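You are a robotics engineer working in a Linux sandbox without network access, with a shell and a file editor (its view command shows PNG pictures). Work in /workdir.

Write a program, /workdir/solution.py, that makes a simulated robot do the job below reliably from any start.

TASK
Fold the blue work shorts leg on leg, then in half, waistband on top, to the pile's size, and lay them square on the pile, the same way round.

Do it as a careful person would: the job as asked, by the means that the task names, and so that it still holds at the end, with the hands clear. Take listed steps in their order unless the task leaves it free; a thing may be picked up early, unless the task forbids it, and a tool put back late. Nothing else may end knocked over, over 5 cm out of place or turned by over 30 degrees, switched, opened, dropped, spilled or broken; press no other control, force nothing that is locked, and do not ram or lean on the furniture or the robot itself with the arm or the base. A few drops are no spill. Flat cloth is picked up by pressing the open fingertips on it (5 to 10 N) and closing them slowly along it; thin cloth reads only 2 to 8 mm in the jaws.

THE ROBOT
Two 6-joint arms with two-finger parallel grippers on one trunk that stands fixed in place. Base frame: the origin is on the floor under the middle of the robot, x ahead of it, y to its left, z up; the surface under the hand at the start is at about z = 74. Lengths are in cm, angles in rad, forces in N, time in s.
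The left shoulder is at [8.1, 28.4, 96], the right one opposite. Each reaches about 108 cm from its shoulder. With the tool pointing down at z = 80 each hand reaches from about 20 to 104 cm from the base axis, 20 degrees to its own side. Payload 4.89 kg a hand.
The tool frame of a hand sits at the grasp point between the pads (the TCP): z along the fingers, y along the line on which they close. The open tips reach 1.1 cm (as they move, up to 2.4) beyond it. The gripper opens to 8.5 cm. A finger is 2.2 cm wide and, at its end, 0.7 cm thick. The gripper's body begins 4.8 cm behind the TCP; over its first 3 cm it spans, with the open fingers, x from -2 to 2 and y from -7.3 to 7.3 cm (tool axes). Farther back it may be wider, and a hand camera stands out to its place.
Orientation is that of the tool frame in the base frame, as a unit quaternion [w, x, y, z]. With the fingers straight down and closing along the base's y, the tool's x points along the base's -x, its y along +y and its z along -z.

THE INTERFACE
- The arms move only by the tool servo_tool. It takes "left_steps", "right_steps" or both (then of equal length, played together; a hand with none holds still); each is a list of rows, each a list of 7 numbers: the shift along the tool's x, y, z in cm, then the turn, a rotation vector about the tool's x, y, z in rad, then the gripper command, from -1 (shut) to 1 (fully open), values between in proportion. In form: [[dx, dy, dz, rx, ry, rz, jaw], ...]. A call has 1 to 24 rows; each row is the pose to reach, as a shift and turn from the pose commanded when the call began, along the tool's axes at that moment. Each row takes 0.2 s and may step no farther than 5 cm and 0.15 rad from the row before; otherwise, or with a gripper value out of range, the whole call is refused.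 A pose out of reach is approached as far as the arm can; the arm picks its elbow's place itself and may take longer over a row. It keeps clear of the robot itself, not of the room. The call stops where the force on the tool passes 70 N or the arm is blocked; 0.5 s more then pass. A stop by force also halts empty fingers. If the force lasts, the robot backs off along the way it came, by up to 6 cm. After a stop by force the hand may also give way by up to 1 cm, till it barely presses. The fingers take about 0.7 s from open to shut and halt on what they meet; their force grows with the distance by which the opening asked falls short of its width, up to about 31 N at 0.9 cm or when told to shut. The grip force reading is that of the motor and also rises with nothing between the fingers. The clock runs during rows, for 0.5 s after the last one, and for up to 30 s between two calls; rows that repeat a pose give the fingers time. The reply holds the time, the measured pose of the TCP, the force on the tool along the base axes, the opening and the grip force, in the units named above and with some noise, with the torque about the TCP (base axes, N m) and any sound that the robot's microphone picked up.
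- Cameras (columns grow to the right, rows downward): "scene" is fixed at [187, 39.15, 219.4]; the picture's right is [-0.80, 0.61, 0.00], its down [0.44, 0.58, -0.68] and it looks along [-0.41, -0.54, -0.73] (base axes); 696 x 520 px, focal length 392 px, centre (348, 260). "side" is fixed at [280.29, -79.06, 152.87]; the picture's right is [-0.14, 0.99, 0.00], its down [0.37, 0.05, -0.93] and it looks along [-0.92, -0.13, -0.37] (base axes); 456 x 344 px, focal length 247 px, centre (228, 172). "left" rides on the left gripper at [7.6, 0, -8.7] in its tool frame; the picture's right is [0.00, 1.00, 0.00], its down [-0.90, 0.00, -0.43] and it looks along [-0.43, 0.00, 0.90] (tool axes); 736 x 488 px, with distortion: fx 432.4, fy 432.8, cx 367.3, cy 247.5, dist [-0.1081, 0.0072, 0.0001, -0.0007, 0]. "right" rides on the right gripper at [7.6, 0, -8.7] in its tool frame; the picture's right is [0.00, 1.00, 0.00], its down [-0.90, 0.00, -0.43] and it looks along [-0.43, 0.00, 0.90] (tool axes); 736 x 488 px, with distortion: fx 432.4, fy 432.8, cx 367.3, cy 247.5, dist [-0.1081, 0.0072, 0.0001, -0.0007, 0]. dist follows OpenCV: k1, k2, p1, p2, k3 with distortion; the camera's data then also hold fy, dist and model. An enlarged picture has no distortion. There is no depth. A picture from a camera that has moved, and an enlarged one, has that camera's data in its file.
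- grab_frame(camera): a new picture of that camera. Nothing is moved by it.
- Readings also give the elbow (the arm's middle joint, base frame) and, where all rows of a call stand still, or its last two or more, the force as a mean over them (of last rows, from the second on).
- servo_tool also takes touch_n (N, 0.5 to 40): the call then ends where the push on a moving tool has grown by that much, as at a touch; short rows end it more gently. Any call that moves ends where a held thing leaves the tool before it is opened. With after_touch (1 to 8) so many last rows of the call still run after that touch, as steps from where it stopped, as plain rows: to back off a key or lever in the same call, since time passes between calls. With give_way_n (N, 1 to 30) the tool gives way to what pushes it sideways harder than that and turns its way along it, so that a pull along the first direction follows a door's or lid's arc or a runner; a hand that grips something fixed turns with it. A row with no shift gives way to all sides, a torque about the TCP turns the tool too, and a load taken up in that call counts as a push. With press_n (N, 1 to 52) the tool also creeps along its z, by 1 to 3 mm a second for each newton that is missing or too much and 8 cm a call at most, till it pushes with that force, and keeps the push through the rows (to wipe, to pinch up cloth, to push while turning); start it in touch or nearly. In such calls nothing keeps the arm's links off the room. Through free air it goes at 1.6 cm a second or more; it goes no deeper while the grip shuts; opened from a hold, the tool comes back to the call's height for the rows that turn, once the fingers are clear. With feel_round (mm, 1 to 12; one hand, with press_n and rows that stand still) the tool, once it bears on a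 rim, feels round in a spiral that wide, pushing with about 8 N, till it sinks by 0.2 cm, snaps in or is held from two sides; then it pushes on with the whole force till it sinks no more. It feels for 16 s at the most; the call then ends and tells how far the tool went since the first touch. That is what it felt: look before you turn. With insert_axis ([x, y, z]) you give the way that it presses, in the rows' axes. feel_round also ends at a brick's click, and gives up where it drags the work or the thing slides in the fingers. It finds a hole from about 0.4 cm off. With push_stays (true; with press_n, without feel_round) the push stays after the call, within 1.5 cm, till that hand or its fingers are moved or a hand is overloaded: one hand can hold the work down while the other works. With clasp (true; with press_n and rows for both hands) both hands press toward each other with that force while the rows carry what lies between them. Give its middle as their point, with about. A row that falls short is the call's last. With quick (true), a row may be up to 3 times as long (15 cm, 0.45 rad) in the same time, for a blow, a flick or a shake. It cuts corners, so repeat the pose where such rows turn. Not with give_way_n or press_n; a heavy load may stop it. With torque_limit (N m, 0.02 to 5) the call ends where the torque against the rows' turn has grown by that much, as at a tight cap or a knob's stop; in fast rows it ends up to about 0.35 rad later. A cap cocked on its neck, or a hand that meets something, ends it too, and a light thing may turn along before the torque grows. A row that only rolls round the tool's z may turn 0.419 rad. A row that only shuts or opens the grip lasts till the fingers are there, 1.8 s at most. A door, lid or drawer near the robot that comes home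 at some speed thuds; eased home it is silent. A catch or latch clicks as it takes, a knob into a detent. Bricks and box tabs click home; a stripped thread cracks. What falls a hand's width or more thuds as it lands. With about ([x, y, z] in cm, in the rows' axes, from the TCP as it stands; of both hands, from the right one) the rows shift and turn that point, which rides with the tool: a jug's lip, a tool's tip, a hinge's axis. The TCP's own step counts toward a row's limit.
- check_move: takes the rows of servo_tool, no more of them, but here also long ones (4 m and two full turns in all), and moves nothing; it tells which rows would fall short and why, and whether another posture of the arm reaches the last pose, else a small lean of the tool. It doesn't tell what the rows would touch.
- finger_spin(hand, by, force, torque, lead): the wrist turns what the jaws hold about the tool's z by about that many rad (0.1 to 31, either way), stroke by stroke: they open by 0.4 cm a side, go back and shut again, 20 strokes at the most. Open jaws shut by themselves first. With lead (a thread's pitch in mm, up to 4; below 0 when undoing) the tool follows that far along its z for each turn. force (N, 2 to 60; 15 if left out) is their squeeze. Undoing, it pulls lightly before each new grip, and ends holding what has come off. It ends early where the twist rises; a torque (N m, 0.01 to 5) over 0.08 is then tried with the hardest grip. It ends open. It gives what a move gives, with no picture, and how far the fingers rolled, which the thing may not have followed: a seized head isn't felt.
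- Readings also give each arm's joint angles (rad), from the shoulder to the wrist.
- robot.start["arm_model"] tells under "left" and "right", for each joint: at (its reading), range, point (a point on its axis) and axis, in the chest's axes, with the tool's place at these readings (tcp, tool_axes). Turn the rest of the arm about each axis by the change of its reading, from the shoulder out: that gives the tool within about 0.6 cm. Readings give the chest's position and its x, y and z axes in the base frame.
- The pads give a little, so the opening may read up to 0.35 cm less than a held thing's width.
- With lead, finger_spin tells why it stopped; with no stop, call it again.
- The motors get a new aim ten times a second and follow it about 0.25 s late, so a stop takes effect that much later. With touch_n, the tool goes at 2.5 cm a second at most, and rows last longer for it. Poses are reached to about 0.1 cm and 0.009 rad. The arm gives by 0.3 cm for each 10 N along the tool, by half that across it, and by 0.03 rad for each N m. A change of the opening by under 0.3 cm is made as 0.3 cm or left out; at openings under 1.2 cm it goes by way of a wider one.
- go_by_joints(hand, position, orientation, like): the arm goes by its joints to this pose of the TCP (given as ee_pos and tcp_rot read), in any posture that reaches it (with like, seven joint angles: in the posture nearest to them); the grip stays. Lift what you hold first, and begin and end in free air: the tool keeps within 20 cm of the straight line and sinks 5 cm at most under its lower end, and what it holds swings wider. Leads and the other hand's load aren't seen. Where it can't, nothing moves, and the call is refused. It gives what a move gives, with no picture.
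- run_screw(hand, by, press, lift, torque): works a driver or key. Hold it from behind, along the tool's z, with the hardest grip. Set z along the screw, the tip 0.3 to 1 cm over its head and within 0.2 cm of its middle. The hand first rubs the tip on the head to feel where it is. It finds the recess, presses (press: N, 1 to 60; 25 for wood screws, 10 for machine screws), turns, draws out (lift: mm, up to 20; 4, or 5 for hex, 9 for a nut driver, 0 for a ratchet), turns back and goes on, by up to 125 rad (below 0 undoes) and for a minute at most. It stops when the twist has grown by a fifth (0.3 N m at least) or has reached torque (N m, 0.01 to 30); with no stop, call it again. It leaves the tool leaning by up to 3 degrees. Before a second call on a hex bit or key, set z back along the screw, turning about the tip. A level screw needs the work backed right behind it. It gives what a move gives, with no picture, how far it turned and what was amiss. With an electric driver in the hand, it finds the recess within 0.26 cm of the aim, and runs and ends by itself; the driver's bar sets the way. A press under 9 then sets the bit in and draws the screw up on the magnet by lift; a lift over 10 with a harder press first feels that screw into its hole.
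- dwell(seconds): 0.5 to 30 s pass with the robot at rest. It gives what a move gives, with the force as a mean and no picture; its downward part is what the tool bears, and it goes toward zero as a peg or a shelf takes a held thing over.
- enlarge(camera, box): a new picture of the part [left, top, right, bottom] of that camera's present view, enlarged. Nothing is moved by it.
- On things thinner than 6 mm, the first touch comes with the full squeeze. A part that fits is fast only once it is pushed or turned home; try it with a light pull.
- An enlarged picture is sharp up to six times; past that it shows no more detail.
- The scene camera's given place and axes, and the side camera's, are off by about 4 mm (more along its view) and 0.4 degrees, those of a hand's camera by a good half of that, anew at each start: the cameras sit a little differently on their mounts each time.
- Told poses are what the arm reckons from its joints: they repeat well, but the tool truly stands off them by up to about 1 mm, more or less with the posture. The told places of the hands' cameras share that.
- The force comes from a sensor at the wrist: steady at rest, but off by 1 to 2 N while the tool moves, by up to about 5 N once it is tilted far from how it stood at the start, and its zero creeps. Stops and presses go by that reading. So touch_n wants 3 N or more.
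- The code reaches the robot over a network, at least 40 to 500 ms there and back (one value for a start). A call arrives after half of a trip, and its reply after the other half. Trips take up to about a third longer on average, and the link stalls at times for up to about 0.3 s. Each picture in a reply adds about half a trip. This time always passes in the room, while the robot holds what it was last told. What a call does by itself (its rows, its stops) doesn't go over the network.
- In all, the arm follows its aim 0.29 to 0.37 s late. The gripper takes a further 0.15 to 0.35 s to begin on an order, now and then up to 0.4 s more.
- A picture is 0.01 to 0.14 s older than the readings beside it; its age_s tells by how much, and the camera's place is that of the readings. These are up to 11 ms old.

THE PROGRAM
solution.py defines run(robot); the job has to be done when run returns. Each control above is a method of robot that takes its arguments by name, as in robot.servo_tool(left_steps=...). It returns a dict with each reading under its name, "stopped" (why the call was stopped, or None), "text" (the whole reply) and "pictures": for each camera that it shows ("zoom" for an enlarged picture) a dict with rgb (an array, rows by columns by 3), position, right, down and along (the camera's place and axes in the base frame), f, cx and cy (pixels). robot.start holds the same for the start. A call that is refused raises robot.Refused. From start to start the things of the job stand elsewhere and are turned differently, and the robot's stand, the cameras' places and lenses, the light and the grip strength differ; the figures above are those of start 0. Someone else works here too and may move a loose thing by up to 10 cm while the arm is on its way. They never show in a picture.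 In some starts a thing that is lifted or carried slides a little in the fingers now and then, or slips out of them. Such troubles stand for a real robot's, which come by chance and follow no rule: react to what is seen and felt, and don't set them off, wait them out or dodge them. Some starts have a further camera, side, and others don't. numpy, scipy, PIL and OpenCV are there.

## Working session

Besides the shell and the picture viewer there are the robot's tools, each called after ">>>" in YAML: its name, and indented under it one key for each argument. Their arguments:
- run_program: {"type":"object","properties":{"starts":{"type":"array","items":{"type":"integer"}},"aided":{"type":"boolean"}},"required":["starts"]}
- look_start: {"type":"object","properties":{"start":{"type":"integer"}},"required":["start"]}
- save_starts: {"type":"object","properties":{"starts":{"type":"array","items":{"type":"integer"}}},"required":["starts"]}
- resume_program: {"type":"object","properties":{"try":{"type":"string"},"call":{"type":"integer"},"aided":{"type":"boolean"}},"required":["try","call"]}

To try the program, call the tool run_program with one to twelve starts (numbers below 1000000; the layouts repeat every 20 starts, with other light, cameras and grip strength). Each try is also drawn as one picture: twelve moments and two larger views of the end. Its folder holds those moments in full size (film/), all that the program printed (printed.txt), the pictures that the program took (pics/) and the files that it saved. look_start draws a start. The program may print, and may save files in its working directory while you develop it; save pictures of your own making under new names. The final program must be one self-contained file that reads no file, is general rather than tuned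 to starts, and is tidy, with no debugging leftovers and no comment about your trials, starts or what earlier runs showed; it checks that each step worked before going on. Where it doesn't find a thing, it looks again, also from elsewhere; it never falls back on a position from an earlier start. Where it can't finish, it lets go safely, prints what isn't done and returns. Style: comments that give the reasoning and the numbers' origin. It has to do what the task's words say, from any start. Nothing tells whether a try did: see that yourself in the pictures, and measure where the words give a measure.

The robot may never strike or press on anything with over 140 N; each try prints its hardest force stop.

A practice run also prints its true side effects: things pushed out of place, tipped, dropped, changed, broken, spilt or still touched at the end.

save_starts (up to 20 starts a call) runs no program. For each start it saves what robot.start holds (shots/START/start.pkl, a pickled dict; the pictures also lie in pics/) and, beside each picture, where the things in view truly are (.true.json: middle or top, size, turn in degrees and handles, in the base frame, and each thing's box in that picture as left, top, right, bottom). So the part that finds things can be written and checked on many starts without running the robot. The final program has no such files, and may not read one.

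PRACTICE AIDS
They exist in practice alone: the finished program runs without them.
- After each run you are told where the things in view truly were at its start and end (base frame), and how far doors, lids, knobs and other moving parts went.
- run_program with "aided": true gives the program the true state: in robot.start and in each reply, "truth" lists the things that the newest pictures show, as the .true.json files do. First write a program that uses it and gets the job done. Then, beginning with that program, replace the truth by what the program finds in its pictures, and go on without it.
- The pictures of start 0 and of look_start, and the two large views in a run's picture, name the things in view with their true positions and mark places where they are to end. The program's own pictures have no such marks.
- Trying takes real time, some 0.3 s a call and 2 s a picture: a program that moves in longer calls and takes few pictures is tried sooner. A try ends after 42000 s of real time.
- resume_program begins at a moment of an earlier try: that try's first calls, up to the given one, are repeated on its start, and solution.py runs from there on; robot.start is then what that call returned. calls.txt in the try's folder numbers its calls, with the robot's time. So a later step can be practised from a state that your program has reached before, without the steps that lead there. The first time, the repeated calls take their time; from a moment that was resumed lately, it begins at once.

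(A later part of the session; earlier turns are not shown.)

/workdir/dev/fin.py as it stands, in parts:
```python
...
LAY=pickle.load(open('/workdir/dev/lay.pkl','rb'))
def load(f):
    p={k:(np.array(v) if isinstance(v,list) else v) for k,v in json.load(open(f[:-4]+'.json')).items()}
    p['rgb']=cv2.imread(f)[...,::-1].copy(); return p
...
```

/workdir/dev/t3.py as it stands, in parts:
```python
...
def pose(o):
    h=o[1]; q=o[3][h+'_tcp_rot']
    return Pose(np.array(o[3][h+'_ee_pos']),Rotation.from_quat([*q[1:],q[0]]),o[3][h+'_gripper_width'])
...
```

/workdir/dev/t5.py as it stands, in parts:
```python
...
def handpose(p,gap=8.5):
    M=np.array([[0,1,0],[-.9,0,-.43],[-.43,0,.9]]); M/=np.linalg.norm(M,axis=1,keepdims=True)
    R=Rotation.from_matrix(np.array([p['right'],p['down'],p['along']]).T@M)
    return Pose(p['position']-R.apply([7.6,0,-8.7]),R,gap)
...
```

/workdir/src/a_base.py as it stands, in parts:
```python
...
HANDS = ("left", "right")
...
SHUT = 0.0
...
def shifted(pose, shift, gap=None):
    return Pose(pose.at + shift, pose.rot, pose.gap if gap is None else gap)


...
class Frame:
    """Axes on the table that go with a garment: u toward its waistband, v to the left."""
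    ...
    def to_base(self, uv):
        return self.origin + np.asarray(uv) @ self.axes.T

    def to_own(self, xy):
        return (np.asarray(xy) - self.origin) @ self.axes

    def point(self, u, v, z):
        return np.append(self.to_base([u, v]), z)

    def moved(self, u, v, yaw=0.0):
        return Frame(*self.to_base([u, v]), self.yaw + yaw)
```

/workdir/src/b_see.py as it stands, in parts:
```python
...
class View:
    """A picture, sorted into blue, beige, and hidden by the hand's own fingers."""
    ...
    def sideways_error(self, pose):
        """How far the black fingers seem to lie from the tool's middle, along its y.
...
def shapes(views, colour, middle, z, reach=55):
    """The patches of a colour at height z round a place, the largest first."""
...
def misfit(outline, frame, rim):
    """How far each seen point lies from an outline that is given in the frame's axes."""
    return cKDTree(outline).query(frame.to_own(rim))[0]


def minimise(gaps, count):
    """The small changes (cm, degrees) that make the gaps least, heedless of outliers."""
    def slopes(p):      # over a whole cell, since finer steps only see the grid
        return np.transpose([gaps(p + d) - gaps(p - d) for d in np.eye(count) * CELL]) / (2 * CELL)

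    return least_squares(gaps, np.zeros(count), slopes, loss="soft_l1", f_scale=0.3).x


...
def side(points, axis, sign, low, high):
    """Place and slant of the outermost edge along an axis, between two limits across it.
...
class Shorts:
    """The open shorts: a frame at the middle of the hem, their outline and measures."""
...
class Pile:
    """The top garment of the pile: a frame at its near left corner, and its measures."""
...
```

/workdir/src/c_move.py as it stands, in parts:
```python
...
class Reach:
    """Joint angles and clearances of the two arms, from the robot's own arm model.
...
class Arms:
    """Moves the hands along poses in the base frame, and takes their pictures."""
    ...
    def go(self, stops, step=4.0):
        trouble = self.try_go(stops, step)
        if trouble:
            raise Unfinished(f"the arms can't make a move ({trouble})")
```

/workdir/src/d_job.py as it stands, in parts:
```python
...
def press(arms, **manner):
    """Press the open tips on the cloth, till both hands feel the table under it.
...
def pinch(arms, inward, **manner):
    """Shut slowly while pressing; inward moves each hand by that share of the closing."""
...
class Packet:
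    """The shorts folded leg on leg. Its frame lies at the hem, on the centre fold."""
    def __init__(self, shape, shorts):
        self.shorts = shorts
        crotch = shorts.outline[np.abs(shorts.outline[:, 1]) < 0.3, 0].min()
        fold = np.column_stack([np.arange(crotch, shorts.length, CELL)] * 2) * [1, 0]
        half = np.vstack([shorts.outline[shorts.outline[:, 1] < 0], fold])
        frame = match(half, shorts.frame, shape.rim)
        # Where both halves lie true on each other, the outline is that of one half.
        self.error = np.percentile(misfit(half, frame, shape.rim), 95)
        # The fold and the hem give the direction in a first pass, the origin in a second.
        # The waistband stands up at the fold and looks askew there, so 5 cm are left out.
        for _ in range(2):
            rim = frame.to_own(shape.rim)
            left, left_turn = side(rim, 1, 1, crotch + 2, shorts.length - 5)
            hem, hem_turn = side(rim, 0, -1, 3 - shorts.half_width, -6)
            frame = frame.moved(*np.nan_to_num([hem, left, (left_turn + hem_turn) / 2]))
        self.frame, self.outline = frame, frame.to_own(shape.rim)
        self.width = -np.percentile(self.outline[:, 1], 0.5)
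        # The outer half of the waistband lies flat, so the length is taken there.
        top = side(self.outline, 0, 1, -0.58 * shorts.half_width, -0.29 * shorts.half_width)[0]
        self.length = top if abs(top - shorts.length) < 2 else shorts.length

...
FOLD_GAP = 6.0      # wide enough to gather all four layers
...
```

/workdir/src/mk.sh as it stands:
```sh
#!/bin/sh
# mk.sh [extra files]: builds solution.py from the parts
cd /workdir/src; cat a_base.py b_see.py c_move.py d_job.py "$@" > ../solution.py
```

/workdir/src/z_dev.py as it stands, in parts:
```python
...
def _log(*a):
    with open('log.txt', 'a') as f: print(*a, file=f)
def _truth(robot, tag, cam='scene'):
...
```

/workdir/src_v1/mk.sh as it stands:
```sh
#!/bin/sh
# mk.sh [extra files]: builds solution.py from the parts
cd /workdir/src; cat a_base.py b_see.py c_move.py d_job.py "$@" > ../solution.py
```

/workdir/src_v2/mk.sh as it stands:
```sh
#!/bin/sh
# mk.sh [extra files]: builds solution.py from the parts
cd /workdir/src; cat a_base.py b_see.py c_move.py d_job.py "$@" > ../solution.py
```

View /workdir/dev/a.png

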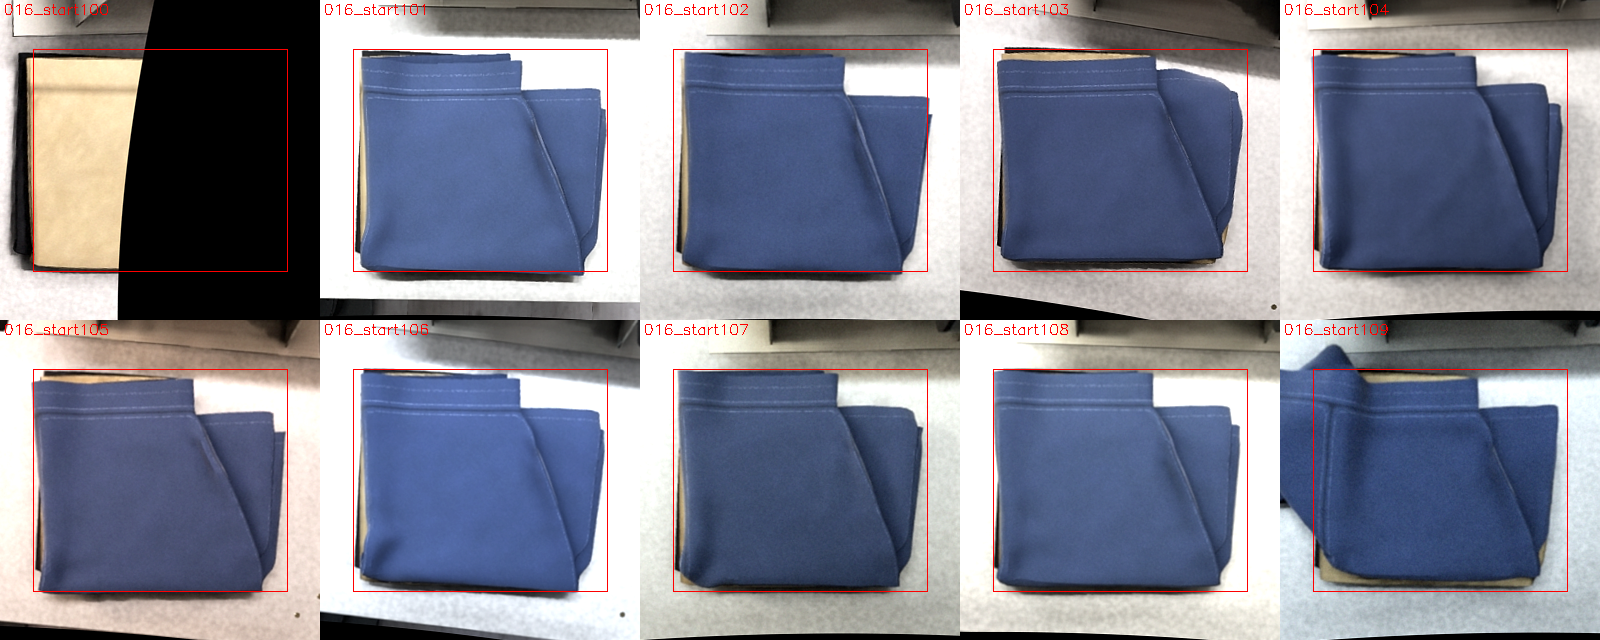

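View /workdir/runs/016_start109/film.png

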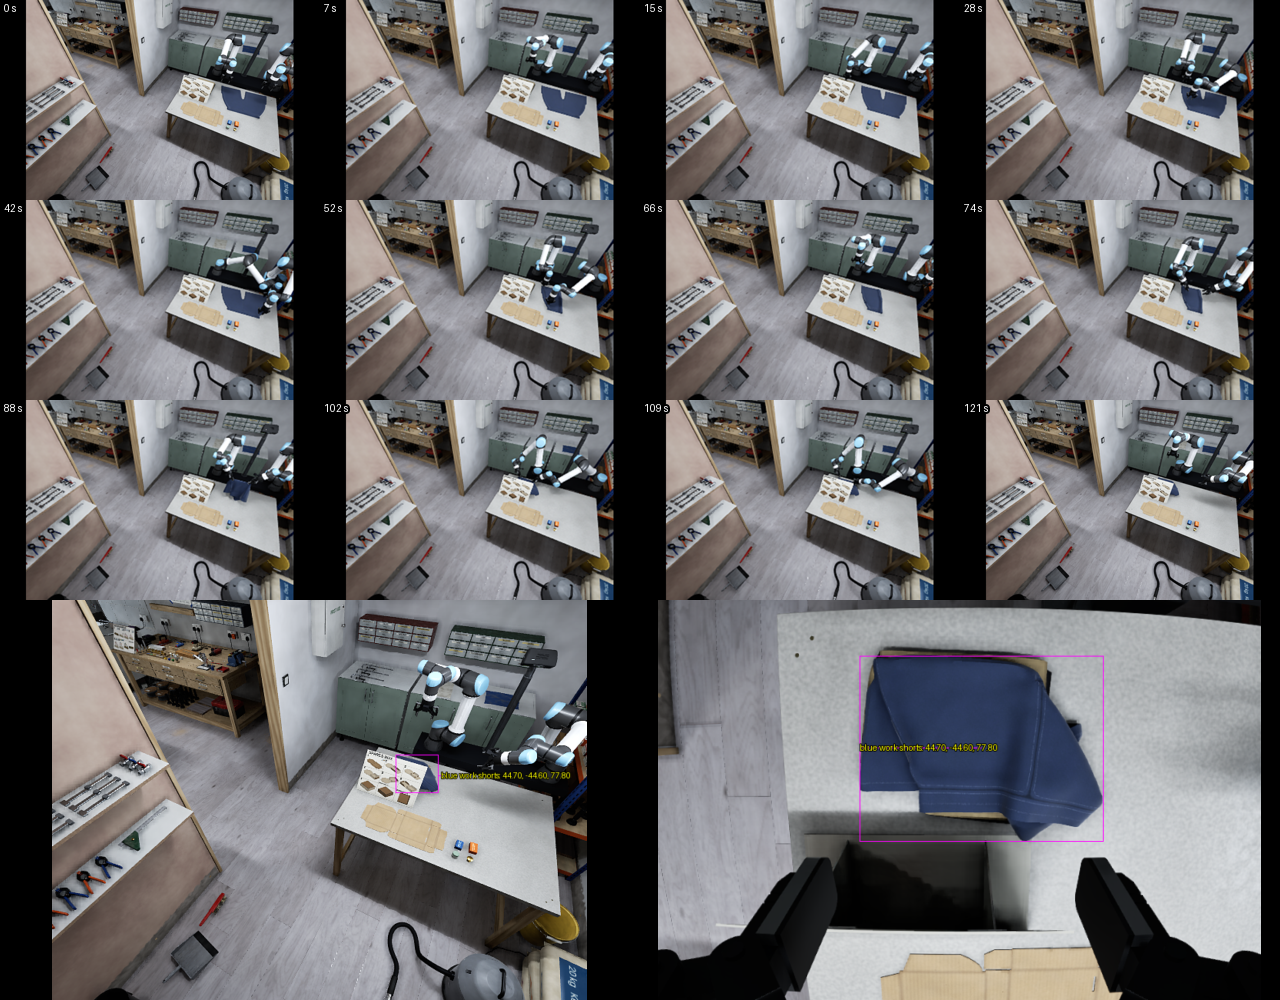

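```bash
cd /workdir; python3 -c "
from PIL import Image
a=[Image.open('runs/'+n+'.png').resize((552,366)) for n in ['016_start109/pics/038_right','016_start109/pics/048_left','016_start109/pics/049_right','016_start109/pics/059_left','016_start109/pics/060_right','016_start100/pics/038_right','016_start108/pics/'+sorted(f for f in __import__('os').listdir('runs/016_start108/pics') if f.endswith('left.png'))[-1][:-4],'016_start108/pics/'+sorted(f for f in __import__('os').listdir('runs/016_start108/pics') if f.endswith('right.png'))[-2][:-4]]]
w,h=a[0].size
o=Image.new('RGB',(3*w,3*h))
for i,im in enumerate(a): o.paste(im,((i%3)*w,(i//3)*h))
o.save('dev/a.png')
"; sed -n 38,46p runs/016_start108/calls.txt; head -c 600 runs/016_start109/pics/059_left.json
```

```text
38 66.4 s grab_frame
39 66.6 s grab_frame
40 68.7 s servo_tool
41 70.4 s servo_tool
42 74.8 s servo_tool
43 77.7 s servo_tool
44 82.5 s servo_tool
45 82.6 s grab_frame
46 82.8 s grab_frame
{"position": [39.27, -42.45, 116.86], "right": [-0.9063, 0.0344, -0.421], "down": [0.1455, 0.9612, -0.2346], "along": [0.3966, -0.2739, -0.8762], "f": 432.4, "cx": 367.3, "cy": 247.5, "fy": 432.8, "dist": [-0.1081, 0.0072, 0.0001, -0.0007, 0], "model": "radial", "age_s": 0.106}
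```

View /workdir/dev/a.png

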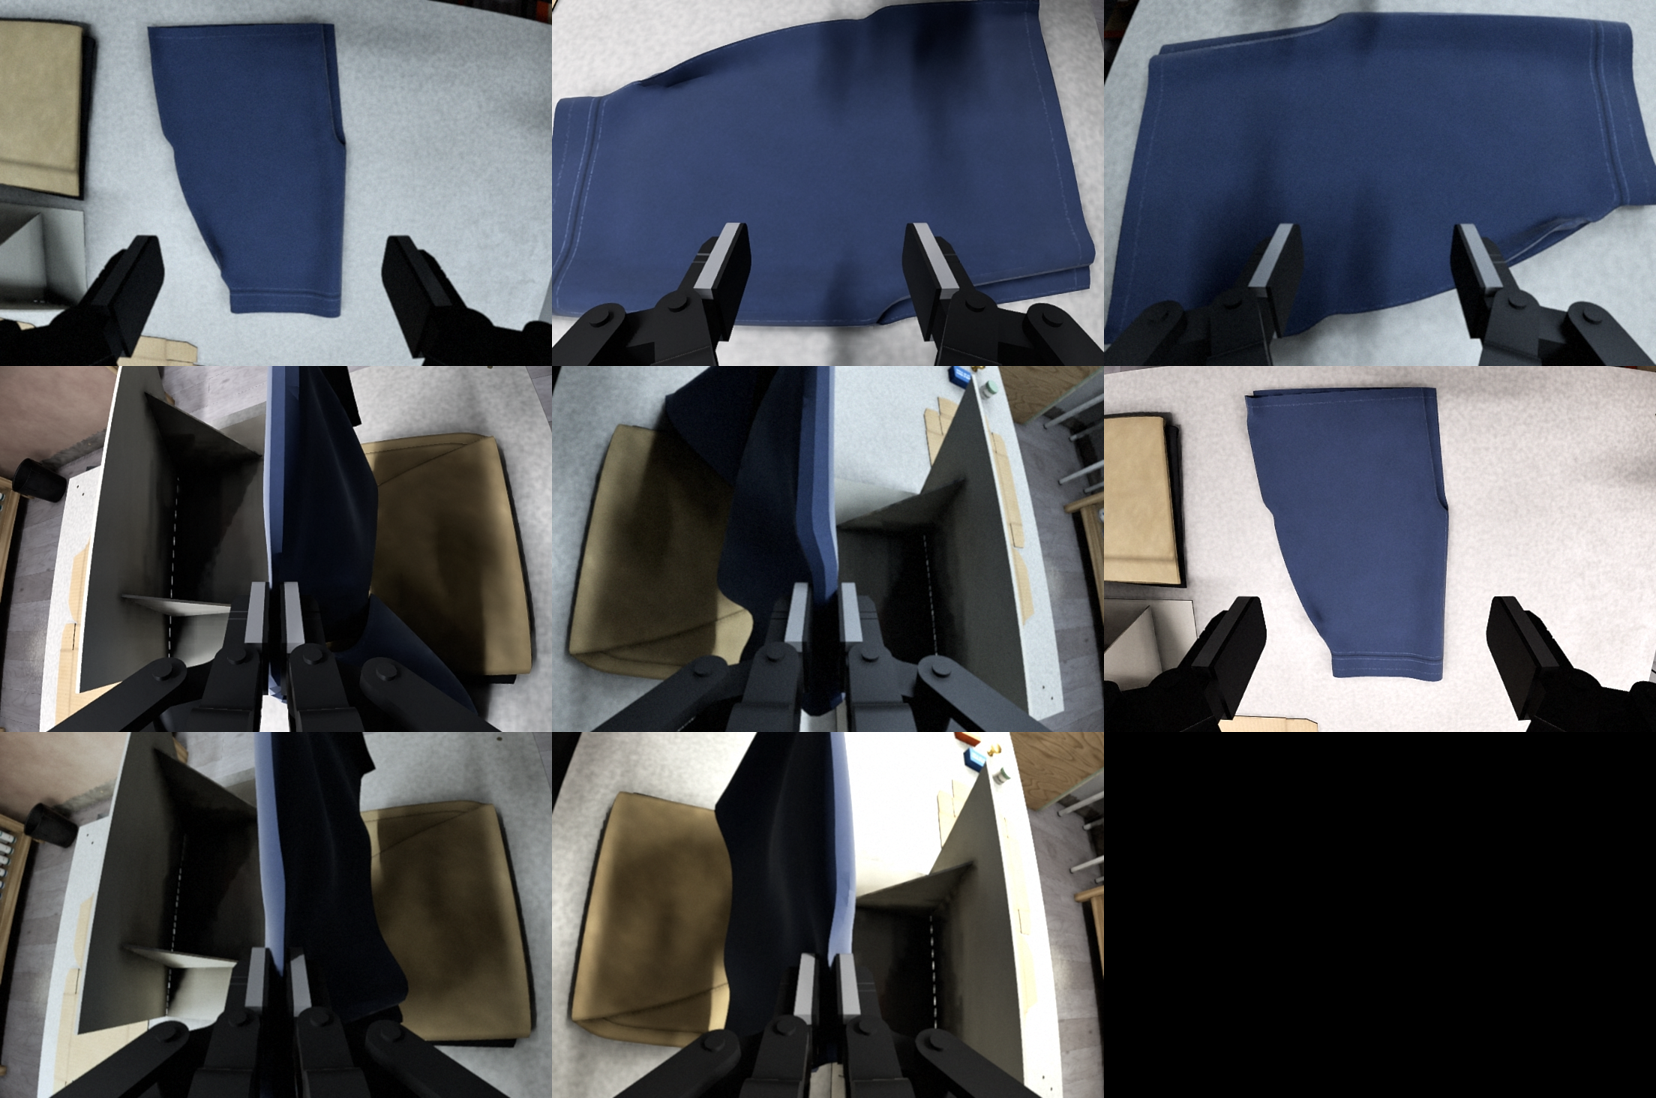

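```bash
cd /workdir; cat > src/x_read.py <<'E'


def run(robot):
    Reach.__init__ = lambda s, st: None
    arms = Arms(robot); r = arms.reading
    _log('START', *[f"| {r[h+'_ee_pos']} F={r[h+'_wrist_force']} w={r[h+'_gripper_width']} g={r[h+'_finger_force']}" for h in HANDS])
    for h in HANDS: arms.pose[h] = arms.pose[h]._replace(gap=FOLD_GAP)
    grasp = dict(arms.pose)
    down = np.mean([pose.rot.inv().apply([0, 0, -1]) for pose in grasp.values()], axis=0)
    manner = {"press_n": 8, "insert_axis": [float(x) for x in down / np.linalg.norm(down)]}
    press(arms, **manner)
    _log(arms.reading['text'])
    pinch(arms, {hand: np.zeros(3) for hand in HANDS}, **manner)
    _log(arms.reading['text'])
    for up in (3, 5, 8):
        arms.go({h: [shifted(arms.pose[h], [0, 0, up])] for h in HANDS}, 2)
        _truth(robot, 'up', 'left'); robot.grab_frame(camera='right')
E
src/mk.sh z_dev.py x_read.py; cat dev/t5.py | head -30; cat > dev/t11.py <<'E'
exec(open('/workdir/dev/t5.py').read().split("if __name__")[0]); exec(open('/workdir/src/d_job.py').read())
def cal(p,gap,e):
    P=handpose(p,gap); return View({**p,'position':p['position']-P.rot.apply([0,e,0])},P)
ims=[]
for d in sorted(sum((glob.glob(f'/workdir/runs/{a}*') for a in sys.argv[1:]),[])):
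    n=int(d.split('start')[-1].split('_')[0]); T=LAY[n%20]; F=Frame(*T[:3])
    P={h:[load(f) for f in sorted(glob.glob(d+f'/pics/*_{h}.png'))[1:]] for h in HANDS}
    if not P['left']: continue
    E={h:View(P[h][0]).sideways_error(handpose(P[h][0])) for h in HANDS}
    c=[p for p in P['right'][2:] if p['position'][2]>120 and abs(F.to_own(p['position'][:2])[1]+12)<4]
    if not c: continue
    S=Shorts(shapes([cal(P[h][0],8.5,E[h]) for h in HANDS],'blue',F.to_base([24,0]),74.5)[0])
    v=cal(c[0],8.5,E['right']); sh=shapes([v],'blue',F.to_base([24,-15]),75)[0]; K=Packet(sh,S)
    cr=S.outline[np.abs(S.outline[:, 1]) < 0.3, 0].min()
    print(n,f'err{K.error:.2f} crotch{cr:.1f} seen{sh.seen:.2f} area{sh.area:.0f} L{K.length:.1f} W{K.width:.1f} skew{S.skew:.2f}')
    if K.error>1.3:
        im=np.full((600,800,3),255,'u1')
        for pts,col in ((S.outline,(0,0,255)),(S.frame.to_own(sh.rim),(255,0,0))):
            for u,w in pts: cv2.circle(im,(int(400-w*10),int(550-u*10)),1,col,-1)
        ims.append(im)
if ims: cv2.imwrite('/workdir/dev/a.png',np.hstack(ims[:2]))
E
python3 dev/t11.py 016
```

```text
exec(open('/workdir/dev/fin.py').read().split('cols=[]')[0])
def handpose(p,gap=8.5):
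    M=np.array([[0,1,0],[-.9,0,-.43],[-.43,0,.9]]); M/=np.linalg.norm(M,axis=1,keepdims=True)
    R=Rotation.from_matrix(np.array([p['right'],p['down'],p['along']]).T@M)
    return Pose(p['position']-R.apply([7.6,0,-8.7]),R,gap)
def offset(v,p,show=None):
    ys=np.arange(-8,8.001,.02); zs=np.arange(tip_length(p.gap)+.6,-2.5,-.02)
    Y,Z=np.meshgrid(ys,zs); g=p.at+p.rot.apply(np.stack([np.full(Y.size,1.1),Y.ravel(),Z.ravel()],1))
    im=cv2.remap(v.camera['rgb'],*v.project(g.reshape(*Y.shape,3)),1)
    dark=np.float32(cv2.GaussianBlur(im,(0,0),2).max(2)<55)
    sc=[(dark*np.roll(dark[:,::-1],k,1)).sum() for k in range(-80,81)]
    if show is not None: show.append(cv2.resize(np.vstack([im[...,::-1],np.dstack([dark*255]*3).astype('u1')]),None,fx=.5,fy=.5))
    return (np.argmax(sc)-80)*.01, max(sc)/dark.sum()
if __name__=='__main__':
  for d in sorted(glob.glob('/workdir/runs/009*')):
    n=int(d.split('start')[-1]); T=LAY[n%20]; F=Frame(*T[:3]); print(n,end=' ')
    for h,sg in (('left',1),('right',-1)):
        fs=sorted(glob.glob(d+f'/pics/*_{h}.png')); p=load(fs[1]); P=handpose(p); v=View(p,P); p0=load(fs[0])
        r=F.to_own(shapes([v],'blue',F.to_base([24,0]),74.5)[0].rim)
        print(h,'off',np.round([offset(View(p0),handpose(p0))[0],offset(v,P)[0]],2),'edge',round(side(r,1,sg,2,6)[0]-sg*31.4,2),'gap',np.round([side(r[(r[:,0]<14)&(np.abs(r[:,1])<9)&(r[:,1]*s>0)&(r[:,0]>1.5)],1,s,3,10)[0] for s in(1,-1)],2).mean().round(2),'hem',np.round(side(r,0,-1,*sorted([sg*6,sg*28])),2),end=' | ')
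    print()
100 err3.59 crotch18.3 seen1.00 area1230 L47.6 W31.4 skew0.12
101 err0.69 crotch18.3 seen1.00 area1237 L48.1 W31.2 skew0.10
102 err0.84 crotch18.3 seen1.00 area1201 L47.6 W30.3 skew0.06
103 err0.79 crotch18.1 seen1.00 area1210 L47.6 W30.9 skew0.17
104 err0.79 crotch18.3 seen1.00 area1214 L47.5 W30.8 skew0.08
105 err0.79 crotch18.2 seen1.00 area1221 L47.4 W30.6 skew0.13
106 err0.78 crotch18.1 seen1.00 area1204 L47.3 W30.8 skew0.11
107 err0.95 crotch18.2 seen1.00 area1186 L47.1 W30.4 skew0.05
108 err0.93 crotch18.3 seen1.00 area1195 L47.1 W30.8 skew0.05
109 err0.85 crotch18.2 seen1.00 area1207 L47.5 W30.7 skew0.11
```

>>> resume_program:
  try: "016_start109"
  call: 40
  aided: true

```text
start 109: the program ran to its end; ended at 91 s after 12 calls; force stops 0; side effects: work shorts is still touched; picture: runs/017_start109/film.png
truly, at the start (base frame, cm): blue work shorts middle [49.2, 5.9, 74.3], its own corners (two of the hem, then the upper outer ends) [[22.8, 35.5, 74.6], [28.2, -27.7, 74.6], [75.0, -11.8, 74.7], [71.6, 27.3, 75.0]], the middle of its top edge [73.3, 8.0, 74.2], 100% lying open; folded beige shorts middle [41.8, -53.8, 76.4], turned -92.0 degrees; folded black shorts middle [41.0, -53.6, 74.8], turned -95.0 degrees; spares box leaflet middle [68.9, -60.0, 87.3], turned 90.0 degrees; spares box right front ear middle [84.9, -21.1, 74.1], turned to -0.0 degrees (shut 90.0, open 0.0); spares box right side middle [84.9, -32.8, 74.1], turned to 0.0 degrees (shut 90.0, open 0.0)
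truly, at the end (base frame, cm): blue work shorts middle [50.0, -8.5, 81.1], its own corners (two of the hem, then the upper outer ends) [[40.8, -26.5, 75.5], [39.6, -26.2, 74.2], [62.8, -13.3, 74.2], [62.2, -13.6, 75.6]], the middle of its top edge [62.9, 5.4, 75.1], 26% lying open; folded beige shorts middle [41.8, -53.8, 76.4], turned -92.0 degrees; folded black shorts middle [41.0, -53.6, 74.8], turned -95.0 degrees; spares box right front ear middle [84.9, -21.1, 74.1], turned to -0.0 degrees (shut 90.0, open 0.0); spares box right side middle [84.9, -32.8, 74.1], turned to 0.0 degrees (shut 90.0, open 0.0)
truly, parts that move: spares box right front ear turns from 90 (shut) to 0 (open) degrees: -0 at the start, -0 to -0 on the way, -0 at the end; spares box right side turns from 90 (shut) to 0 (open) degrees: 0 at the start, 0 to 0 on the way, 0 at the end; spares box right back ear turns from 90 (shut) to 0 (open) degrees: 0 at the start, 0 to 0 on the way, 0 at the end; spares box inner wall turns from 90 (shut) to 0 (open) degrees: 0 at the start, 0 to 0 on the way, 0 at the end; spares box wall top turns from 90 (shut) to 0 (open) degrees: -0 at the start, -0 to -0 on the way, -0 at the end; spares box front wall turns from 90 (shut) to 0 (open) degrees: -0 at the start, -0 to -0 on the way, -0 at the end; spares box left front ear turns from 90 (shut) to 0 (open) degrees: -0 at the start, -0 to -0 on the way, -0 at the end; spares box back wall turns from 90 (shut) to 0 (open) degrees: -0 at the start, -0 to -0 on the way, -0 at the end
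```

```bash
cd /workdir; cat runs/017_start109/log.txt | cut -c1-330 | grep -v -E "joint|elbow|chest|PILE|torque|tcp_rot"
```

```text
START | [48.46, 0.89, 77.41] F=[0.6, -1.1, -0.5] w=6.04 g=0.1 | [50.41, -19.3, 77.4] F=[-1.9, 0.2, 1.1] w=6.0 g=0.1
[press] t=78.9  off=1.1 | [48.46, 0.9, 76.5] F=[0.3, -0.2, 9.8] w=6.12 | [50.36, -19.33, 76.65] F=[-2.0, 0.8, 2.8] w=6.0
[press] t=80.9  off=0.1 | [48.46, 0.91, 76.51] F=[-0.5, -0.9, 7.9] w=6.08 | [50.39, -19.32, 76.54] F=[-2.6, 1.4, 7.2] w=6.0
time: 80.9
left_ee_pos: [48.46, 0.91, 76.51]
left_wrist_force: [-0.5, -0.9, 7.9]
left_mean force: [-0.3, -0.66, 8.3]
left_gripper_width: 6.08
left_finger_force: 1.2
right_ee_pos: [50.39, -19.32, 76.54]
right_wrist_force: [-2.6, 1.4, 7.2]
right_mean force: [-2.15, 1.24, 6.18]
right_gripper_width: 6.0
right_finger_force: 0.4
[pinch] t=84.0  off=0.1 | [48.52, 1.15, 76.95] F=[2.2, -2.4, 8.8] w=1.04 | [50.41, -19.66, 76.97] F=[-1.7, 2.2, 9.4] w=1.04
time: 84.0
left_ee_pos: [48.52, 1.15, 76.95]
left_wrist_force: [2.2, -2.4, 8.8]
left_gripper_width: 1.04
left_finger_force: 25.1
right_ee_pos: [50.41, -19.66, 76.97]
right_wrist_force: [-1.7, 2.2, 9.4]
right_gripper_width: 1.04
right_finger_force: 22.7
[run] t=85.3  off=0.3 | [48.39, 1.24, 79.53] F=[0.8, -2.3, -1.2] w=0.76 | [50.35, -19.61, 79.68] F=[-2.9, 1.8, 0.0] w=0.91
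  TRUTH up [[31.6, -27.4, 75.9], [30.0, -27.5, 74.2], [72.5, -11.0, 74.3], [71.9, -11.3, 75.9]] neck [69.8, 7.5, 76.0] top 79.5
[run] t=87.7  off=0.1 | [48.37, 1.2, 84.61] F=[1.0, -2.4, -1.4] w=0.76 | [50.42, -19.65, 84.74] F=[-2.7, 2.2, -0.1] w=0.91
  TRUTH up [[34.0, -27.3, 75.7], [32.4, -27.1, 74.2], [70.1, -11.7, 74.3], [69.5, -12.0, 75.8]] neck [67.9, 6.9, 76.0] top 84.4
[run] t=90.4  off=0.1 | [48.38, 1.22, 92.51] F=[0.5, -2.5, -1.9] w=0.76 | [50.39, -19.61, 92.69] F=[-2.5, 2.0, -0.9] w=0.91
  TRUTH up [[40.8, -26.5, 75.5], [39.6, -26.2, 74.2], [62.8, -13.3, 74.2], [62.2, -13.6, 75.6]] neck [62.9, 5.4, 75.1] top 92.3
```

View /workdir/dev/a.png

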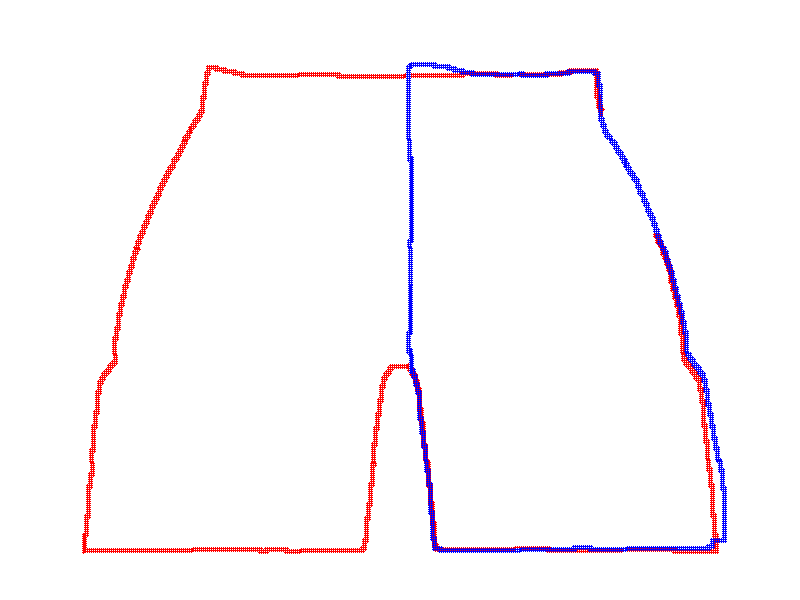

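```bash
cd /workdir; cat > src/x_read.py <<'E'


def run(robot):
    Reach.__init__ = lambda s, st: None
    arms = Arms(robot); r = arms.reading
    _log('START', *[f"| {r[h+'_ee_pos']} F={r[h+'_wrist_force']} w={r[h+'_gripper_width']} g={r[h+'_finger_force']}" for h in HANDS])
    _log([l for l in r['text'].split('\n') if not l.startswith(('left_', 'right_', 'chest'))])
    for h in HANDS: arms.pose[h] = shifted(arms.pose[h], [0, 0, -.2], SHUT)
    for h in HANDS: robot.grab_frame(camera=h)
    for up in (2, 4, 8, 8):
        arms.go({h: [shifted(arms.pose[h], [0, 0, up])] for h in HANDS}, 3)
        _truth(robot, 'up', 'left'); robot.grab_frame(camera='right')
E
src/mk.sh z_dev.py x_read.py
```

```text
(no output)
```

>>> resume_program:
  try: "016_start109"
  call: 43
  aided: true

```text
start 109: the program ran to its end; ended at 95 s after 14 calls; force stops 0; side effects: work shorts is still touched; picture: runs/018_start109/film.png
truly, at the start (base frame, cm): blue work shorts middle [49.2, 5.9, 74.3], its own corners (two of the hem, then the upper outer ends) [[22.8, 35.5, 74.6], [28.2, -27.7, 74.6], [75.0, -11.8, 74.7], [71.6, 27.3, 75.0]], the middle of its top edge [73.3, 8.0, 74.2], 100% lying open; folded beige shorts middle [41.8, -53.8, 76.4], turned -92.0 degrees; folded black shorts middle [41.0, -53.6, 74.8], turned -95.0 degrees; spares box leaflet middle [68.9, -60.0, 87.3], turned 90.0 degrees; spares box right front ear middle [84.9, -21.1, 74.1], turned to -0.0 degrees (shut 90.0, open 0.0); spares box right side middle [84.9, -32.8, 74.1], turned to 0.0 degrees (shut 90.0, open 0.0)
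truly, at the end (base frame, cm): blue work shorts middle [49.7, -6.0, 84.4], its own corners (two of the hem, then the upper outer ends) [[47.2, -22.6, 75.8], [42.6, -17.5, 74.2], [52.6, -8.4, 74.2], [57.6, -13.3, 74.7]], the middle of its top edge [57.4, 5.3, 75.1], 15% lying open; folded beige shorts middle [41.8, -53.8, 76.4], turned -92.0 degrees; folded black shorts middle [41.0, -53.6, 74.8], turned -95.0 degrees; spares box right front ear middle [84.9, -21.1, 74.1], turned to -0.0 degrees (shut 90.0, open 0.0); spares box right side middle [84.9, -32.8, 74.1], turned to 0.0 degrees (shut 90.0, open 0.0)
truly, parts that move: spares box right front ear turns from 90 (shut) to 0 (open) degrees: -0 at the start, -0 to -0 on the way, -0 at the end; spares box right side turns from 90 (shut) to 0 (open) degrees: 0 at the start, 0 to 0 on the way, 0 at the end; spares box right back ear turns from 90 (shut) to 0 (open) degrees: 0 at the start, 0 to 0 on the way, 0 at the end
```

```bash
cd /workdir; cat runs/018_start109/log.txt | cut -c1-330 | grep -v -E "PILE"; ls runs/018_start109/pics | grep png
```

```text
START | [48.5, 1.2, 76.96] F=[2.0, -2.4, 8.3] w=1.04 g=22.7 | [50.45, -19.68, 77.01] F=[-3.0, 1.5, 7.6] w=1.04 g=24.1
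['time: 84.8', "left joints allow a turn about the tool's z of: [5.061, -0.873]", "right joints allow a turn about the tool's z of: [1.745, -4.189]"]
[run] t=86.7  off=0.2 | [48.42, 1.2, 78.61] F=[0.9, -1.3, -0.7] w=0.87 | [50.43, -19.64, 78.77] F=[-2.7, 1.2, 0.5] w=1.01
  TRUTH up [[31.1, -27.6, 75.8], [29.8, -27.6, 74.2], [73.0, -11.3, 74.3], [72.4, -11.6, 75.9]] neck [70.6, 7.2, 76.1] top 78.5
[run] t=89.0  off=0.1 | [48.43, 1.17, 82.54] F=[0.6, -1.5, -1.5] w=0.84 | [50.38, -19.63, 82.71] F=[-2.6, 1.3, -0.5] w=1.01
  TRUTH up [[32.5, -27.4, 75.8], [31.1, -27.4, 74.2], [71.6, -11.6, 74.3], [71.0, -11.9, 75.9]] neck [69.3, 6.9, 76.0] top 82.4
[run] t=91.4  off=0.1 | [48.54, 1.11, 90.56] F=[0.5, -1.2, -1.4] w=0.84 | [50.39, -19.58, 90.79] F=[-2.3, 1.2, -0.9] w=1.01
  TRUTH up [[39.0, -26.6, 75.8], [37.8, -26.6, 74.2], [65.2, -13.2, 74.3], [64.6, -13.6, 75.7]] neck [64.7, 5.5, 75.5] top 90.3
[run] t=93.7  off=0.2 | [48.64, 1.01, 98.61] F=[0.4, -1.6, -2.1] w=0.84 | [50.45, -19.53, 98.79] F=[-2.4, 0.7, -0.4] w=0.97
  TRUTH up [[46.6, -22.7, 76.0], [42.6, -17.5, 74.2], [52.6, -8.4, 74.2], [57.6, -13.3, 74.7]] neck [57.3, 5.4, 75.1] top 98.3
057_left.png
058_right.png
061_left.png
062_right.png
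064_left.png
065_right.png
067_left.png
068_right.png
071_left.png
072_right.png
```

```bash
cd /workdir; python3 -c "
from PIL import Image
a=[Image.open('runs/018_start109/pics/'+n+'.png').crop((148,0,588,400)) for n in ['057_left','064_left','067_left','071_left','058_right','065_right','068_right','072_right']]
w,h=a[0].size
o=Image.new('RGB',(4*w,2*h))
for i,im in enumerate(a): o.paste(im.point(lambda x:min(255,int(x*1.6))),((i%4)*w,(i//4)*h))
o.save('dev/a.png')
"
```

```text
(no output)
```

View /workdir/dev/a.png

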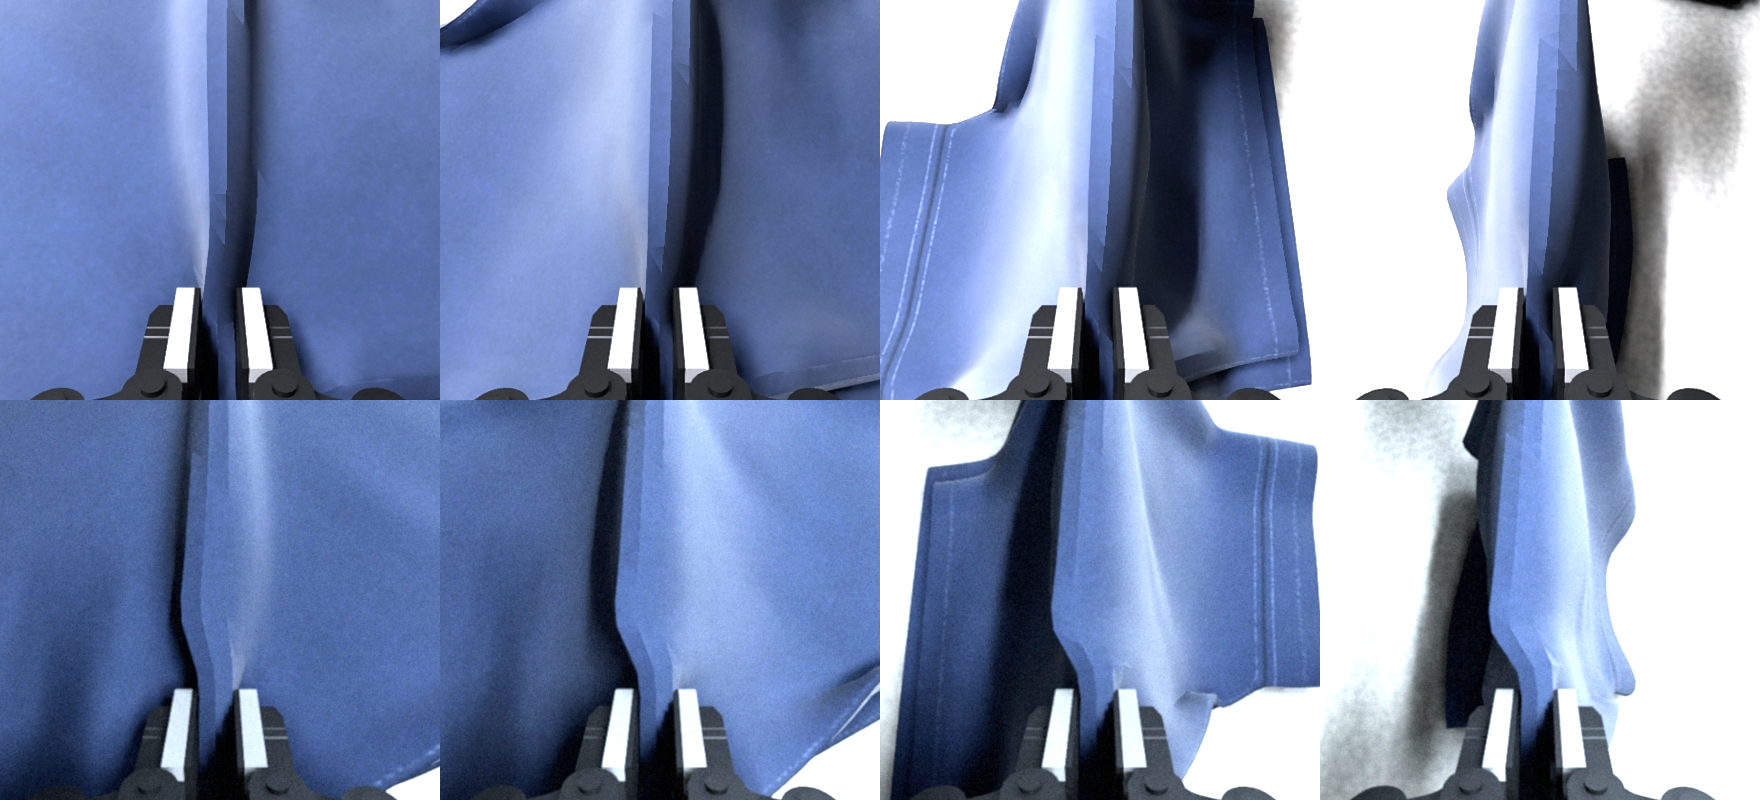

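```bash
cd /workdir; python3 - <<'E'
def sub(path, old, new):
    s=open(path).read(); assert s.count(old)==1,(path,s.count(old),old); open(path,'w').write(s.replace(old,new))
sub('src/d_job.py','''        half = np.vstack([shorts.outline[shorts.outline[:, 1] < 0], fold])
''','''        # Both sides laid on the right one, so that each fills in what a finger hid of the other.
        half = np.vstack([np.column_stack([shorts.outline[:, 0], -abs(shorts.outline[:, 1])]), fold])
''')
E
cat > dev/t12.py <<'E'
import re,warnings; warnings.simplefilter('ignore')
exec(open('/workdir/dev/t5.py').read().split("if __name__")[0]); exec(open('/workdir/src/d_job.py').read())
def cal(p,gap,e):
    P=handpose(p,gap); return View({**p,'position':p['position']-P.rot.apply([0,e,0])},P)
R=[]; keep={}
for d in sorted(sum((glob.glob(f'/workdir/runs/{a}*') for a in sys.argv[1:]),[])):
    n=int(d.split('start')[-1].split('_')[0]); T=LAY[n%20]; F=Frame(*T[:3]); G=Frame(*T[3:])
    P={h:[load(f) for f in sorted(glob.glob(d+f'/pics/*_{h}.png'))[1:]] for h in HANDS}
    if not P['left']: continue
    E={h:View(P[h][0]).sideways_error(handpose(P[h][0])) for h in HANDS}
    c=[p for p in P['right'][2:] if p['position'][2]>120 and abs(F.to_own(p['position'][:2])[1]+12)<4]
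    hv={h:[p for p in P[h] if 87<handpose(p).at[2]<92] for h in HANDS}
    if not c or not hv['left']: continue
    S=Shorts(shapes([cal(P[h][0],8.5,E[h]) for h in HANDS],'blue',F.to_base([24,0]),74.5)[0])
    K=Packet(shapes([cal(c[0],8.5,E['right'])],'blue',F.to_base([24,-15]),75)[0],S)
    s=[s for s in shapes([cal(p,8.5,E['right']) for p in P['right'][2:4]],'beige',T[3:5],76.65,30) if s.area<1100][0]; Q=Pile(s,77.15)
    rims={h:shapes([cal(hv[h][0],6,E[h])],'blue',F.to_base([24,-15]),75,35)[0].rim for h in HANDS}
    keep[n,d[14:17]]=dict(F=(*F.origin,F.yaw),S=(*S.frame.origin,S.frame.yaw),So=S.outline,SL=S.length,K=(*K.frame.origin,K.frame.yaw),Ko=K.outline,KL=K.length,PL=Q.length,rims=rims,used=[F.to_own(handpose(hv[h][0]).at[:2])[0] for h in HANDS],err=K.error)
    w=''
    try: w=' '.join(re.findall(r'w=([\d.]+)',[l for l in open(d+'/log.txt') if l.startswith('[pinch]')][1]))
    except Exception: pass
    print(d[14:],f"err{K.error:.2f} used u",np.round(keep[n,d[14:17]]['used'],2),f'PL{Q.length:.2f} KL{K.length:.2f}',w)
pickle.dump(keep,open('/workdir/dev/hover.pkl','wb'))
E
python3 dev/t12.py 009 010 011 015 016
```

```text
010_start42 err0.90 used u [21.44 21.53] PL27.09 KL47.39 1.06 1.06
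010_start46 err0.58 used u [21.61 21.59] PL27.27 KL47.68 1.08 0.72
010_start56 err0.90 used u [22.06 22.06] PL27.10 KL47.26 0.66 0.77
010_start58 err0.88 used u [21.85 22.06] PL27.16 KL47.38 0.49 0.99
011_start48 err0.85 used u [21.85 21.72] PL27.02 KL47.31 0.75 1.05
011_start60 err0.65 used u [21.87 22.01] PL27.22 KL47.81 0.82 0.75
011_start61 err0.67 used u [20.8  20.84] PL27.37 KL47.89 1.12 0.6
011_start63 err0.75 used u [21.93 21.82] PL27.21 KL47.09 0.65 0.75
011_start71 err0.71 used u [21.42 21.11] PL27.25 KL47.49 1.19 0.92
011_start72 err0.79 used u [21.7  21.96] PL27.28 KL47.88 0.66 0.73
011_start73 err0.69 used u [20.92 21.06] PL27.07 KL47.49 1.03 0.76
011_start75 err0.83 used u [21.37 21.26] PL27.20 KL47.61 0.72 0.84
011_start77 err0.65 used u [21.64 21.42] PL27.10 KL47.71 0.81 0.68
011_start79 err0.82 used u [21.74 21.96] PL26.93 KL47.26 0.78 0.78
015_start80 err0.67 used u [21.85 21.62] PL26.99 KL47.24 0.71 0.77
015_start81 err0.80 used u [22.24 21.97] PL26.94 KL47.23 0.77 0.83
015_start92 err0.80 used u [22.56 22.42] PL27.10 KL47.49 0.76 0.8
015_start96 err0.63 used u [22.5  22.38] PL27.31 KL47.76 0.79 0.89
015_start99 err0.82 used u [21.85 22.06] PL27.06 KL47.25 0.73 0.73
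016_start101 err0.71 used u [22.15 22.11] PL27.29 KL48.11 
016_start102 err0.82 used u [21.94 22.11] PL26.96 KL47.61 
016_start103 err0.76 used u [22.89 23.1 ] PL26.98 KL47.56 
016_start104 err0.80 used u [22.12 22.33] PL27.32 KL47.54 
016_start105 err0.75 used u [21.9  21.82] PL27.17 KL47.44 
016_start106 err0.77 used u [22.47 22.43] PL27.01 KL47.33 
016_start107 err0.91 used u [22.14 22.19] PL26.97 KL47.12 
016_start108 err0.85 used u [21.81 21.86] PL27.26 KL47.12 
016_start109 err0.86 used u [22.52 22.75] PL26.94 KL47.51 
```

```bash
cd /workdir; for d in runs/007_* runs/009_* runs/010_*; do [ -f $d/log.txt ] && echo $d $(grep -E '^\[(pinch\]|carry)' $d/log.txt | sed -E 's/^\[([a-z])[a-z]*\][^|]*\|[^w]*w=([0-9.]+)[^w]*w=([0-9.]+).*/\1:\2,\3/' | tr '\n' ' '); done; cat > dev/t13.py <<'E'
import pickle,warnings; warnings.simplefilter('ignore')
exec(''.join(open('/workdir/src/'+f).read() for f in ('a_base.py','b_see.py')))
D=pickle.load(open('/workdir/dev/hover.pkl','rb')); R=[]
for k,d in D.items():
    F,S,K=Frame(*d['F']),Frame(*d['S']),Frame(*d['K']); tu=lambda fr,u:F.to_own(fr.to_base([u,-14]))[0]
    row={'cur':tu(K,d['KL']-d['PL']+1.6),'Kmid':tu(K,d['KL']/2),'Smid':tu(S,d['SL']/2),'PL':d['PL'],'KL':d['KL'],'SL':d['SL'],'ratio':d['PL']/d['KL']*47.5}
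    half=np.column_stack([d['So'][:,0],-abs(d['So'][:,1])])
    for h in HANDS:
        r=F.to_own(d['rims'][h])
        row['hem'+h[0]]=side(r[r[:,0]<4],0,-1,-24,-8)[0]
        row['top'+h[0]]=side(r[r[:,0]>44],0,1,-18,-9)[0] if (r[:,0]>44).sum()>9 else np.nan
        c=r[(r[:,0]>14)&(r[:,0]<23)&(r[:,1]>-5)]
    rim=np.vstack(list(d['rims'].values()))
    m=K.moved(*minimise(lambda p:misfit(d['Ko'],K.moved(*p),rim[::2]),3)); row['matchK']=tu(m,d['KL']/2)
    m=S.moved(*minimise(lambda p:misfit(half,S.moved(*p),rim[::2]),3)); row['matchS']=tu(m,d['SL']/2)
    row['hemavg']=(row['heml']+row['hemr'])/2
    row['KS']=(row['Kmid']+row['Smid'])/2; row['all']=(row['Smid']+row['matchK'])/2
    R.append(row)
for n in R[0]:
    x=np.array([r[n] for r in R]); print(f'{n:8s} mean {np.nanmean(x):6.2f} sd {np.nanstd(x):.2f} range {np.nanmin(x):.2f} {np.nanmax(x):.2f} n {np.isfinite(x).sum()}')
E
python3 dev/t13.py
```

```text
runs/010_start10 p:0.4,0.48
runs/010_start42 p:0.61,0.61 p:1.06,1.06 c:0.68,0.72 c:0.65,0.72 c:0.53,0.72
runs/010_start46 p:0.39,0.6 p:1.08,0.72 c:0.87,0.72 c:0.87,0.69 c:0.87,0.69
runs/010_start48
runs/010_start56 p:0.38,0.45 p:0.66,0.77 c:0.63,0.73 c:0.63,0.73 c:0.63,0.73
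runs/010_start58 p:0.41,0.55 p:0.49,0.99 c:0.43,0.93 c:0.43,0.93 c:0.43,0.93
cur      mean  22.17 sd 0.31 range 21.56 22.93 n 28
Kmid     mean  23.95 sd 0.28 range 23.38 24.52 n 28
Smid     mean  23.78 sd 0.18 range 23.51 24.11 n 28
PL       mean  27.13 sd 0.13 range 26.93 27.37 n 28
KL       mean  47.48 sd 0.25 range 47.09 48.11 n 28
SL       mean  47.45 sd 0.21 range 47.14 48.01 n 28
ratio    mean  27.14 sd 0.13 range 26.90 27.48 n 28
heml     mean   0.56 sd 0.22 range 0.07 1.16 n 28
topl     mean  47.54 sd 0.42 range 47.17 48.13 n 3
hemr     mean   0.38 sd 0.27 range -0.19 0.77 n 28
topr     mean  47.53 sd 0.44 range 46.00 48.01 n 16
matchK   mean  24.24 sd 0.15 range 23.86 24.58 n 28
matchS   mean  24.28 sd 0.16 range 23.90 24.52 n 28
hemavg   mean   0.47 sd 0.17 range -0.03 0.78 n 28
KS       mean  23.87 sd 0.21 range 23.46 24.31 n 28
all      mean  24.01 sd 0.13 range 23.77 24.35 n 28
```

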